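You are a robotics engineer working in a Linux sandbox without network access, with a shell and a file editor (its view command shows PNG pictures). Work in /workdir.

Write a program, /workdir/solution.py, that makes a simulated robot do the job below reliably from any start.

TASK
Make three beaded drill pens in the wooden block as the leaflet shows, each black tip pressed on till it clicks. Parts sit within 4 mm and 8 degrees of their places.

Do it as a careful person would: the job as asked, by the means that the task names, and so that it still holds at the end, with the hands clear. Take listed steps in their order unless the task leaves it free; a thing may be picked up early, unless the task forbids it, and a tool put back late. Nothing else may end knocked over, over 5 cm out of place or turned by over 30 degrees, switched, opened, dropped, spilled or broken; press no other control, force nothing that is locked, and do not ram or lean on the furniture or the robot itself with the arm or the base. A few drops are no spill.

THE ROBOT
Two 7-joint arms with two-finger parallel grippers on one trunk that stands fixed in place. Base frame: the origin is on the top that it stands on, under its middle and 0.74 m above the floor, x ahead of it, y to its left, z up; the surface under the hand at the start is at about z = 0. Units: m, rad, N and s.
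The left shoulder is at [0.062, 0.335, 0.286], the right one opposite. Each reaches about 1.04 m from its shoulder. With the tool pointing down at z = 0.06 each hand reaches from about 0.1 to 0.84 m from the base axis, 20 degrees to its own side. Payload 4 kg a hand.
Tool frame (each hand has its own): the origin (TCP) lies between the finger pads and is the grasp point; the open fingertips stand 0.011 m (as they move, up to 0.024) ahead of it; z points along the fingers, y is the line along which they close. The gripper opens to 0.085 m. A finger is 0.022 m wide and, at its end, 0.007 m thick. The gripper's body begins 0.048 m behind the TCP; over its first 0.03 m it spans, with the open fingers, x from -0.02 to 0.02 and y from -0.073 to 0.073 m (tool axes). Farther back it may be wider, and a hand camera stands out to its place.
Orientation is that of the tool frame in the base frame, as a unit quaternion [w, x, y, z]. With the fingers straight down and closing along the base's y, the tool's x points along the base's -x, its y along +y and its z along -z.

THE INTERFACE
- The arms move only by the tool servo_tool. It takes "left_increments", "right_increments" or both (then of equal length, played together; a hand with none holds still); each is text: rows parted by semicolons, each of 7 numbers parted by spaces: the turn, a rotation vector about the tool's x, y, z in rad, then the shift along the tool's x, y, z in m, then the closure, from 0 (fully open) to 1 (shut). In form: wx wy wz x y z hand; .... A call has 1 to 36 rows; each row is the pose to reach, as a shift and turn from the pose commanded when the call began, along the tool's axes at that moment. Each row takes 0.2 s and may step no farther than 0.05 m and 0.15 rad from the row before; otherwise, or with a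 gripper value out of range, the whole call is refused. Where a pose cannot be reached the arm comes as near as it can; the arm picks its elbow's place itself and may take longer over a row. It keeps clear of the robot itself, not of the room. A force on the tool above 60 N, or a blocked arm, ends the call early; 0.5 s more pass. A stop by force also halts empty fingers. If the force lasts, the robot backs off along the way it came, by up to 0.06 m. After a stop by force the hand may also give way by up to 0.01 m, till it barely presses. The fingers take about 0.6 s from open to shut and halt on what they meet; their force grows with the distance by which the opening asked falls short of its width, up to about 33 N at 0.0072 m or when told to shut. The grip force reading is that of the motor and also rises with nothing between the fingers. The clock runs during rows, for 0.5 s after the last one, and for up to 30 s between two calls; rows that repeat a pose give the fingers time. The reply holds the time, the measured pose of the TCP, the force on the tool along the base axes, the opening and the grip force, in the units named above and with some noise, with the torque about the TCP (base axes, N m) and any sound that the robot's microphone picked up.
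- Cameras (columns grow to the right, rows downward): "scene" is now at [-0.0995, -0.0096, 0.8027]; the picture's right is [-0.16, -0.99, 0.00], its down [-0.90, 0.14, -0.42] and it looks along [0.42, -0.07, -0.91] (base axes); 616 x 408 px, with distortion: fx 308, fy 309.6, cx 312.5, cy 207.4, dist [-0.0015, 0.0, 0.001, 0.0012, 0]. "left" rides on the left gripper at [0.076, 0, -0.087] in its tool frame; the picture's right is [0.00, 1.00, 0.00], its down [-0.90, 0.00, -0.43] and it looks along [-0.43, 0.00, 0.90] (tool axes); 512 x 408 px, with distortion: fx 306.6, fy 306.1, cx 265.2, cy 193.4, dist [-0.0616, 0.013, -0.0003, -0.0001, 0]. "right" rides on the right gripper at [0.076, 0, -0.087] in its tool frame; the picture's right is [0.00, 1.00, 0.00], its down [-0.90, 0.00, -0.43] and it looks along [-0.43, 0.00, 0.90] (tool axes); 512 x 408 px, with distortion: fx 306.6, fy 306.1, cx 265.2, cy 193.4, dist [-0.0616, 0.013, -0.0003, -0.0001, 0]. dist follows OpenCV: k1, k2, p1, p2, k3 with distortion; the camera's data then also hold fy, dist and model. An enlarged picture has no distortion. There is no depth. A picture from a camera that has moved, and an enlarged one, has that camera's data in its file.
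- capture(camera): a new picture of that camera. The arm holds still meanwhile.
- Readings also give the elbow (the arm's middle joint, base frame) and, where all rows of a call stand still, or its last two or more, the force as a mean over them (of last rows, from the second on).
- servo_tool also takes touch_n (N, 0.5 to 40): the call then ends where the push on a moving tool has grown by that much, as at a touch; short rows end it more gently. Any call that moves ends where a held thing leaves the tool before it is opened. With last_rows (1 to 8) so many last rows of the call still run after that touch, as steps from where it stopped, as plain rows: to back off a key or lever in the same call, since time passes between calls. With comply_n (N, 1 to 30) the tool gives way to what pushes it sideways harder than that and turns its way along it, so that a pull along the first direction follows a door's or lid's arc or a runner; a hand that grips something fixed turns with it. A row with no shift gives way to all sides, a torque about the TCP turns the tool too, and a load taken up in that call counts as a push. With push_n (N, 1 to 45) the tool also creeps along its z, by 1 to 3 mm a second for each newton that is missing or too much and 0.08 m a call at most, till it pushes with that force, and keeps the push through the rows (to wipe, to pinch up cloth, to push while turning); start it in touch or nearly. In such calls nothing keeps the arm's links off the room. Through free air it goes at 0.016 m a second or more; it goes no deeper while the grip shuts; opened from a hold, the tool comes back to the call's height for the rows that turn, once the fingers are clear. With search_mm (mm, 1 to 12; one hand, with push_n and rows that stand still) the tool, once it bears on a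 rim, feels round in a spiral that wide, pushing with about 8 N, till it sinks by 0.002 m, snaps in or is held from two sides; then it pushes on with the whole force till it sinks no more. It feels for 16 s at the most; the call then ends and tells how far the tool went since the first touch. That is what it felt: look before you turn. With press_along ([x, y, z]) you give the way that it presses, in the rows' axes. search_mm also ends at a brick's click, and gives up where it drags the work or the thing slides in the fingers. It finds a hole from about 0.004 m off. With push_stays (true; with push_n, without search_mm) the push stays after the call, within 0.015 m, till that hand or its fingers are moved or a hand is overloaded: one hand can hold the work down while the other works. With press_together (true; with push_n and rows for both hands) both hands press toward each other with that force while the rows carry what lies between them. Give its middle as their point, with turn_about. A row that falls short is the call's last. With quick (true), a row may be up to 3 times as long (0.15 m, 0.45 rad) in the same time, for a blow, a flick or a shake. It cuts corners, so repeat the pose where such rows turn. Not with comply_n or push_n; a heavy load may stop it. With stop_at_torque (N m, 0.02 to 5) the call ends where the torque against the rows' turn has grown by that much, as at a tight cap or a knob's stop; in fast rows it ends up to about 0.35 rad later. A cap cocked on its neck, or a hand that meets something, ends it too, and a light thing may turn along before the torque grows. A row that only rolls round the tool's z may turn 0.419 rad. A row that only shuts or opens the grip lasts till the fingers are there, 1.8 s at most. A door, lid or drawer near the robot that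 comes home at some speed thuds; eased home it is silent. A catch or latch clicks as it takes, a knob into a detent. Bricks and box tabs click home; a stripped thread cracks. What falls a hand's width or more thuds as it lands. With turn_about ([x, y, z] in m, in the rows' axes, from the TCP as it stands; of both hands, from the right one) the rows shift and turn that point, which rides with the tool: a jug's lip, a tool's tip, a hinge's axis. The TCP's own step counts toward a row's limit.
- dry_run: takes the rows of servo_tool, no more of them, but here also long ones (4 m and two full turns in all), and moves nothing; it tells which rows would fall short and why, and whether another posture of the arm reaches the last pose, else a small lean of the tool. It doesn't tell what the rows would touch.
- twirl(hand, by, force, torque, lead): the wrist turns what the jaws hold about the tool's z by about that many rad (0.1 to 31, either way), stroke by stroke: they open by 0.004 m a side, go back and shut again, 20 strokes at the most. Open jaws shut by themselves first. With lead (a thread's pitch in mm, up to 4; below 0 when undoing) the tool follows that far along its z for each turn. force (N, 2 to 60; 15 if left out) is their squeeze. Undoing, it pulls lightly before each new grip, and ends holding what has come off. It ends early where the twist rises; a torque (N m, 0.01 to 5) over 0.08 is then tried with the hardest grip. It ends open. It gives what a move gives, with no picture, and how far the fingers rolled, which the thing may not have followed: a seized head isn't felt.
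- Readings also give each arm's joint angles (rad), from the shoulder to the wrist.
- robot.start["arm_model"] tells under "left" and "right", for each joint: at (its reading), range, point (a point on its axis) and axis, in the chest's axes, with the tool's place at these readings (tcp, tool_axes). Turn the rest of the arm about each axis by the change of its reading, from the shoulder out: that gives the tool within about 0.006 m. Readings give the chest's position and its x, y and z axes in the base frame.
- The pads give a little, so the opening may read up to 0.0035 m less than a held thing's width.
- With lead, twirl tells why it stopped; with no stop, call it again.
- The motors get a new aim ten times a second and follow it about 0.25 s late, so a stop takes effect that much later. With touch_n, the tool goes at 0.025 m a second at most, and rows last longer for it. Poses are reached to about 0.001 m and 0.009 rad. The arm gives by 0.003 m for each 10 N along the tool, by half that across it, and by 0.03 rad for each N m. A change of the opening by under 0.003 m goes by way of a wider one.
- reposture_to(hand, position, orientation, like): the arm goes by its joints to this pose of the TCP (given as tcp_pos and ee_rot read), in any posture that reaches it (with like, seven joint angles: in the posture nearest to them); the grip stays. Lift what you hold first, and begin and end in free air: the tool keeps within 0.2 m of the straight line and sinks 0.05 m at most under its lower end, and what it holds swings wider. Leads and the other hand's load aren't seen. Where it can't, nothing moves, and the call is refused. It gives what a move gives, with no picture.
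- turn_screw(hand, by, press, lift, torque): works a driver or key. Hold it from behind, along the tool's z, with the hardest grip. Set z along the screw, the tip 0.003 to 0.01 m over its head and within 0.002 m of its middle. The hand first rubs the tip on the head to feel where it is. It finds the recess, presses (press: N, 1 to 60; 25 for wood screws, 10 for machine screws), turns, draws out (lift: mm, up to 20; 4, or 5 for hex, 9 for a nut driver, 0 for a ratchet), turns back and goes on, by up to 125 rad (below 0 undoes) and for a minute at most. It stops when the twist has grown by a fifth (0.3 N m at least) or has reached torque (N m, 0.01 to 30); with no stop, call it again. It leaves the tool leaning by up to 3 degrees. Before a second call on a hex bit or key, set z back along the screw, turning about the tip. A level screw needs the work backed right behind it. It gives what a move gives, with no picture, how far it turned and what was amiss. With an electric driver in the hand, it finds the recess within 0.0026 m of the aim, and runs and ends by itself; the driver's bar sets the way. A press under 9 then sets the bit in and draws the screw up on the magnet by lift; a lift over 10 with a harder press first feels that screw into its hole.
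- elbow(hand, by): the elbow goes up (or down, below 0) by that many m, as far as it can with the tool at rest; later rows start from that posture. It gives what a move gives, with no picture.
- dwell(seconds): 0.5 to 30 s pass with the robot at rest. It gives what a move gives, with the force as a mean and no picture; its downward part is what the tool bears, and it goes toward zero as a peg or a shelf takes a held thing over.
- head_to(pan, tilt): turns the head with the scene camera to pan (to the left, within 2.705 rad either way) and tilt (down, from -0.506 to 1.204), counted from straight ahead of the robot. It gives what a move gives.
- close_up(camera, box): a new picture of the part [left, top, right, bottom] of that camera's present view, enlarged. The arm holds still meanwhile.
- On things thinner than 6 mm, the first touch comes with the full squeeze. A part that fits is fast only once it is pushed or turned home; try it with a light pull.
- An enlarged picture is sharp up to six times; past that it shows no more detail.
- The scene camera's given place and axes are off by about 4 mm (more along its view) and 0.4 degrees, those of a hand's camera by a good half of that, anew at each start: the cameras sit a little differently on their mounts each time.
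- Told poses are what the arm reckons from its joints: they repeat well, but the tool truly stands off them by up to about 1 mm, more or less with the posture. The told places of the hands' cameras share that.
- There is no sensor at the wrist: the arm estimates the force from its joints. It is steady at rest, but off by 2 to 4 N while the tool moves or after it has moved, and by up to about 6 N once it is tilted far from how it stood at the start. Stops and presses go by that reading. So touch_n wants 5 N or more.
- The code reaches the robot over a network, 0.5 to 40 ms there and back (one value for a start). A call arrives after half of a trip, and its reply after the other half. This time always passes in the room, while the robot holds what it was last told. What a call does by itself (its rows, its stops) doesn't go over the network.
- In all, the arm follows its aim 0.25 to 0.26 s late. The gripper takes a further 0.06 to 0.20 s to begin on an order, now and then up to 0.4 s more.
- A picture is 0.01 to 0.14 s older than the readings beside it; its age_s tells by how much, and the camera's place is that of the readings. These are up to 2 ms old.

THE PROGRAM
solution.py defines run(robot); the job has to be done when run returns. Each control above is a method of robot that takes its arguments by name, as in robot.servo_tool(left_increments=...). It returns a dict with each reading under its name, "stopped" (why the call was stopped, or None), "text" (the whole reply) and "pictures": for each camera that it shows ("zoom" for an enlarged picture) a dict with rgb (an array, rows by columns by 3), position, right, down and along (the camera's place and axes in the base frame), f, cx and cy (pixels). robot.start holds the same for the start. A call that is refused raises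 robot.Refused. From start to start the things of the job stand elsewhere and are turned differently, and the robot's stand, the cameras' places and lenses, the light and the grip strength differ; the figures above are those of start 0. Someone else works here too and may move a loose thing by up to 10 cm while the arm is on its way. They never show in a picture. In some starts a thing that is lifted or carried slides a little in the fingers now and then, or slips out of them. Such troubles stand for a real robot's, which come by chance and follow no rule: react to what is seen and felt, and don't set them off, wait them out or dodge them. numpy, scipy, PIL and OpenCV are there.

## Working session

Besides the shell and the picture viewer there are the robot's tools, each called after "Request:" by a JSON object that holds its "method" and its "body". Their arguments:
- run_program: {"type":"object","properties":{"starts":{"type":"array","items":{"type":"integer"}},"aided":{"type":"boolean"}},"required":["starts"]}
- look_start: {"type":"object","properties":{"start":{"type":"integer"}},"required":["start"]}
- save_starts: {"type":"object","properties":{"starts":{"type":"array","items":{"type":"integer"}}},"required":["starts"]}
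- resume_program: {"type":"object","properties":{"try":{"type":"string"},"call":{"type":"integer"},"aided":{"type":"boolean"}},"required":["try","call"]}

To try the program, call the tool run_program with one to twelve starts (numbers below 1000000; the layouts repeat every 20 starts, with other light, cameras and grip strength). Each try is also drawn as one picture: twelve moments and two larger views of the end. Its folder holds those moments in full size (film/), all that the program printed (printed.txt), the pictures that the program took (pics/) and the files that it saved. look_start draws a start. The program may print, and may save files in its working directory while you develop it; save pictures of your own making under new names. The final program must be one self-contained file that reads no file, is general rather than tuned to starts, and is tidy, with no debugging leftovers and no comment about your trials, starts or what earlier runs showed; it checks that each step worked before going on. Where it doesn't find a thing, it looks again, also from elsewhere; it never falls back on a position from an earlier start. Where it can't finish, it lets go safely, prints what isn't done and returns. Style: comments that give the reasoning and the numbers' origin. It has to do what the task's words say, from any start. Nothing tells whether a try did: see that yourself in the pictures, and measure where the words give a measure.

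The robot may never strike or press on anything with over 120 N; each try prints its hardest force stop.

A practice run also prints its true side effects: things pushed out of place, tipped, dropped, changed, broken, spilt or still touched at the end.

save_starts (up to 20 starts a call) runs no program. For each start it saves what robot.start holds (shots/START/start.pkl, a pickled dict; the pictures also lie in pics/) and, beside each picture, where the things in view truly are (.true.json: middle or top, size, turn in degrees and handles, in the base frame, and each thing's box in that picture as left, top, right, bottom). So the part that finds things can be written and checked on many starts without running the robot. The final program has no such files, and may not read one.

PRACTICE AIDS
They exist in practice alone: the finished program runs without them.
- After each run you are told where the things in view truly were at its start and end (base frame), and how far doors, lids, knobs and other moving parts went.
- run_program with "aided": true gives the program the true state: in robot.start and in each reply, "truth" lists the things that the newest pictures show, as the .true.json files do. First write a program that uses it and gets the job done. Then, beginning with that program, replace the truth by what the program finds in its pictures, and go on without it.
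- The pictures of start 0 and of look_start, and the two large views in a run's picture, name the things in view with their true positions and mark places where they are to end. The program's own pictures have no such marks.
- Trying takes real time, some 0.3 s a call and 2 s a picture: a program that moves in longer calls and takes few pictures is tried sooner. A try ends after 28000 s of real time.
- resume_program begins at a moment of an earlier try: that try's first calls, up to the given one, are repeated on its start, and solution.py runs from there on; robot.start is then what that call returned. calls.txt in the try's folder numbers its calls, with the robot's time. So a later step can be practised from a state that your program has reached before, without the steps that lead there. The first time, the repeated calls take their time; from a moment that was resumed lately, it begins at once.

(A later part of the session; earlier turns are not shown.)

View /tmp/end_045.png

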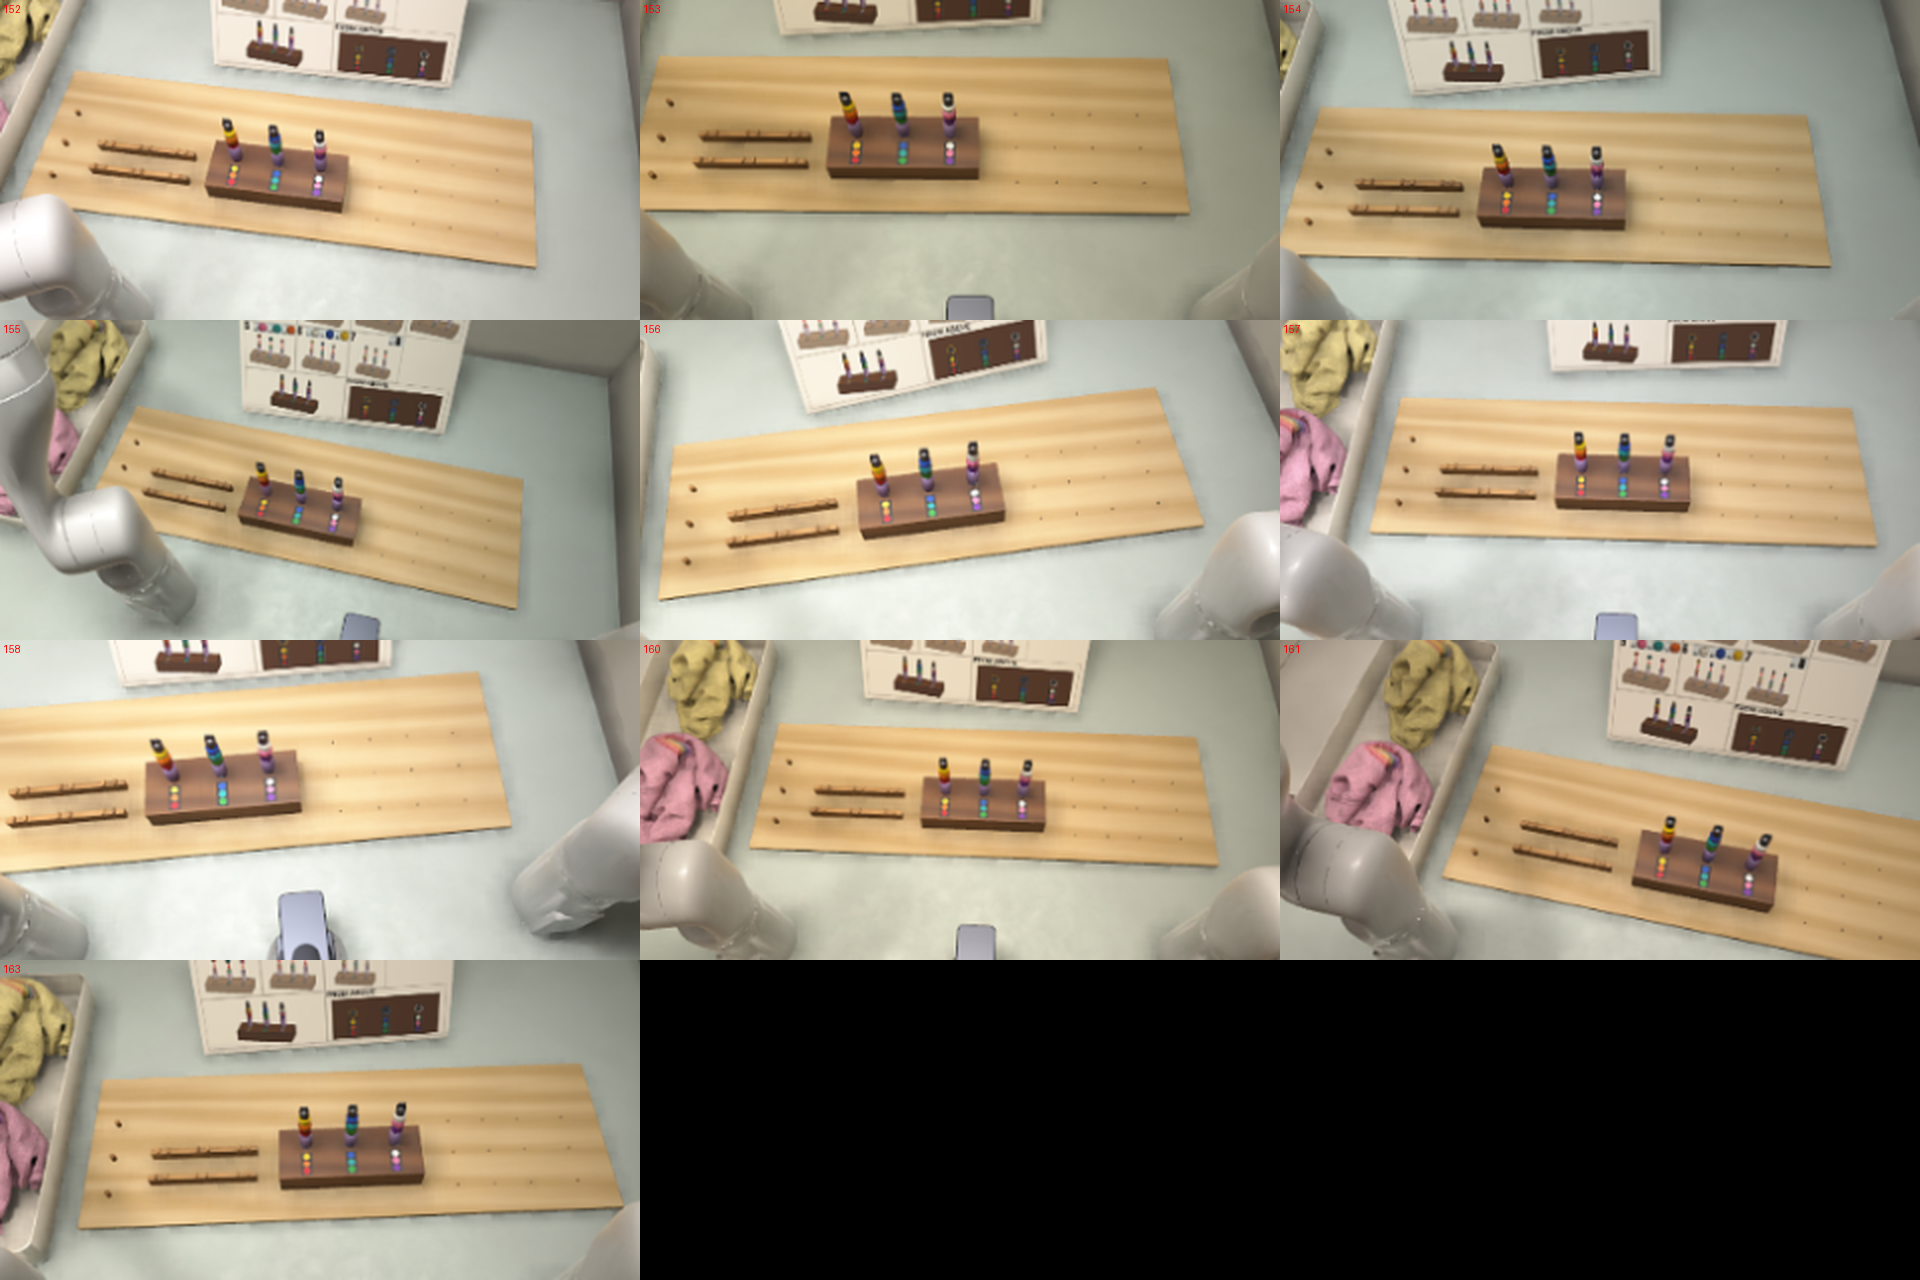

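View /tmp/zoom_045.png

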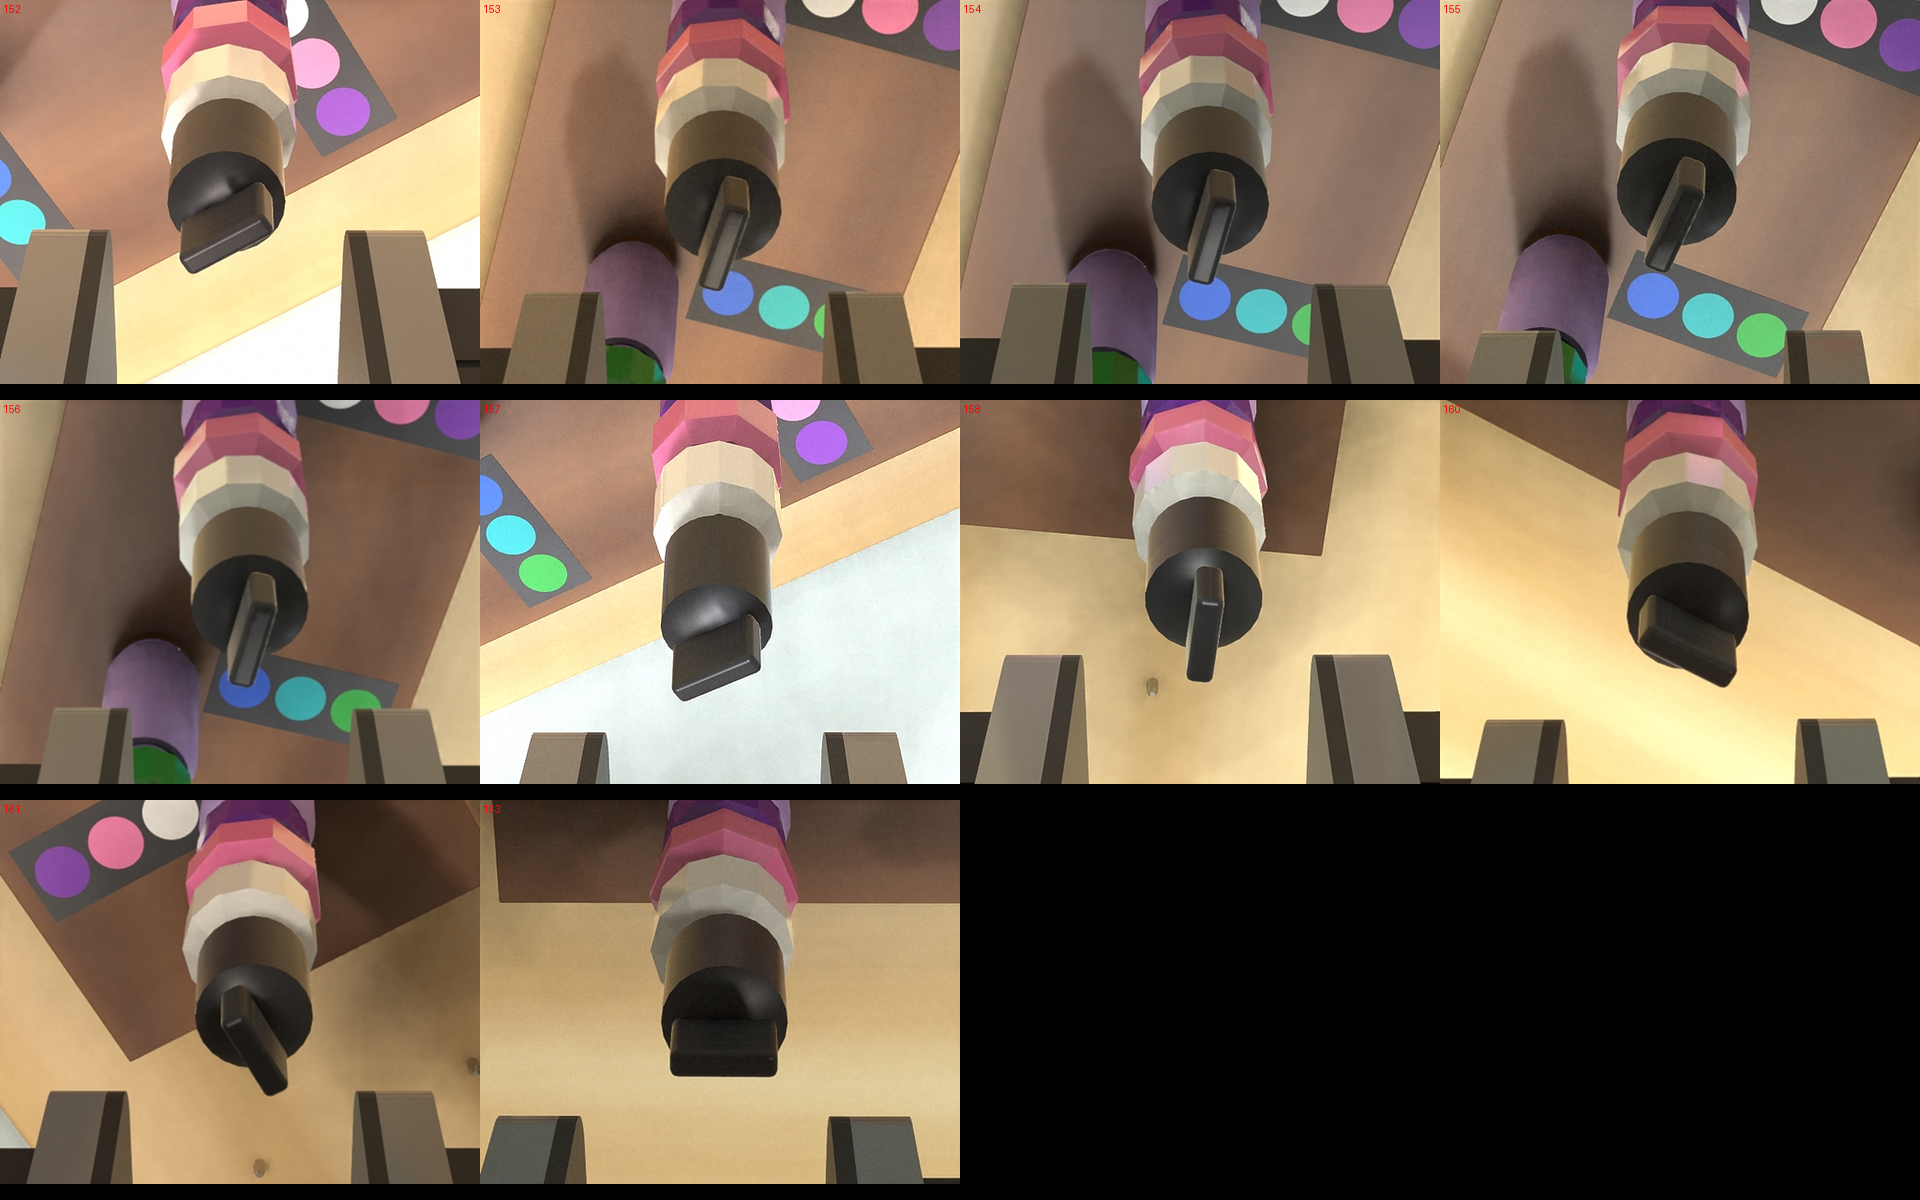

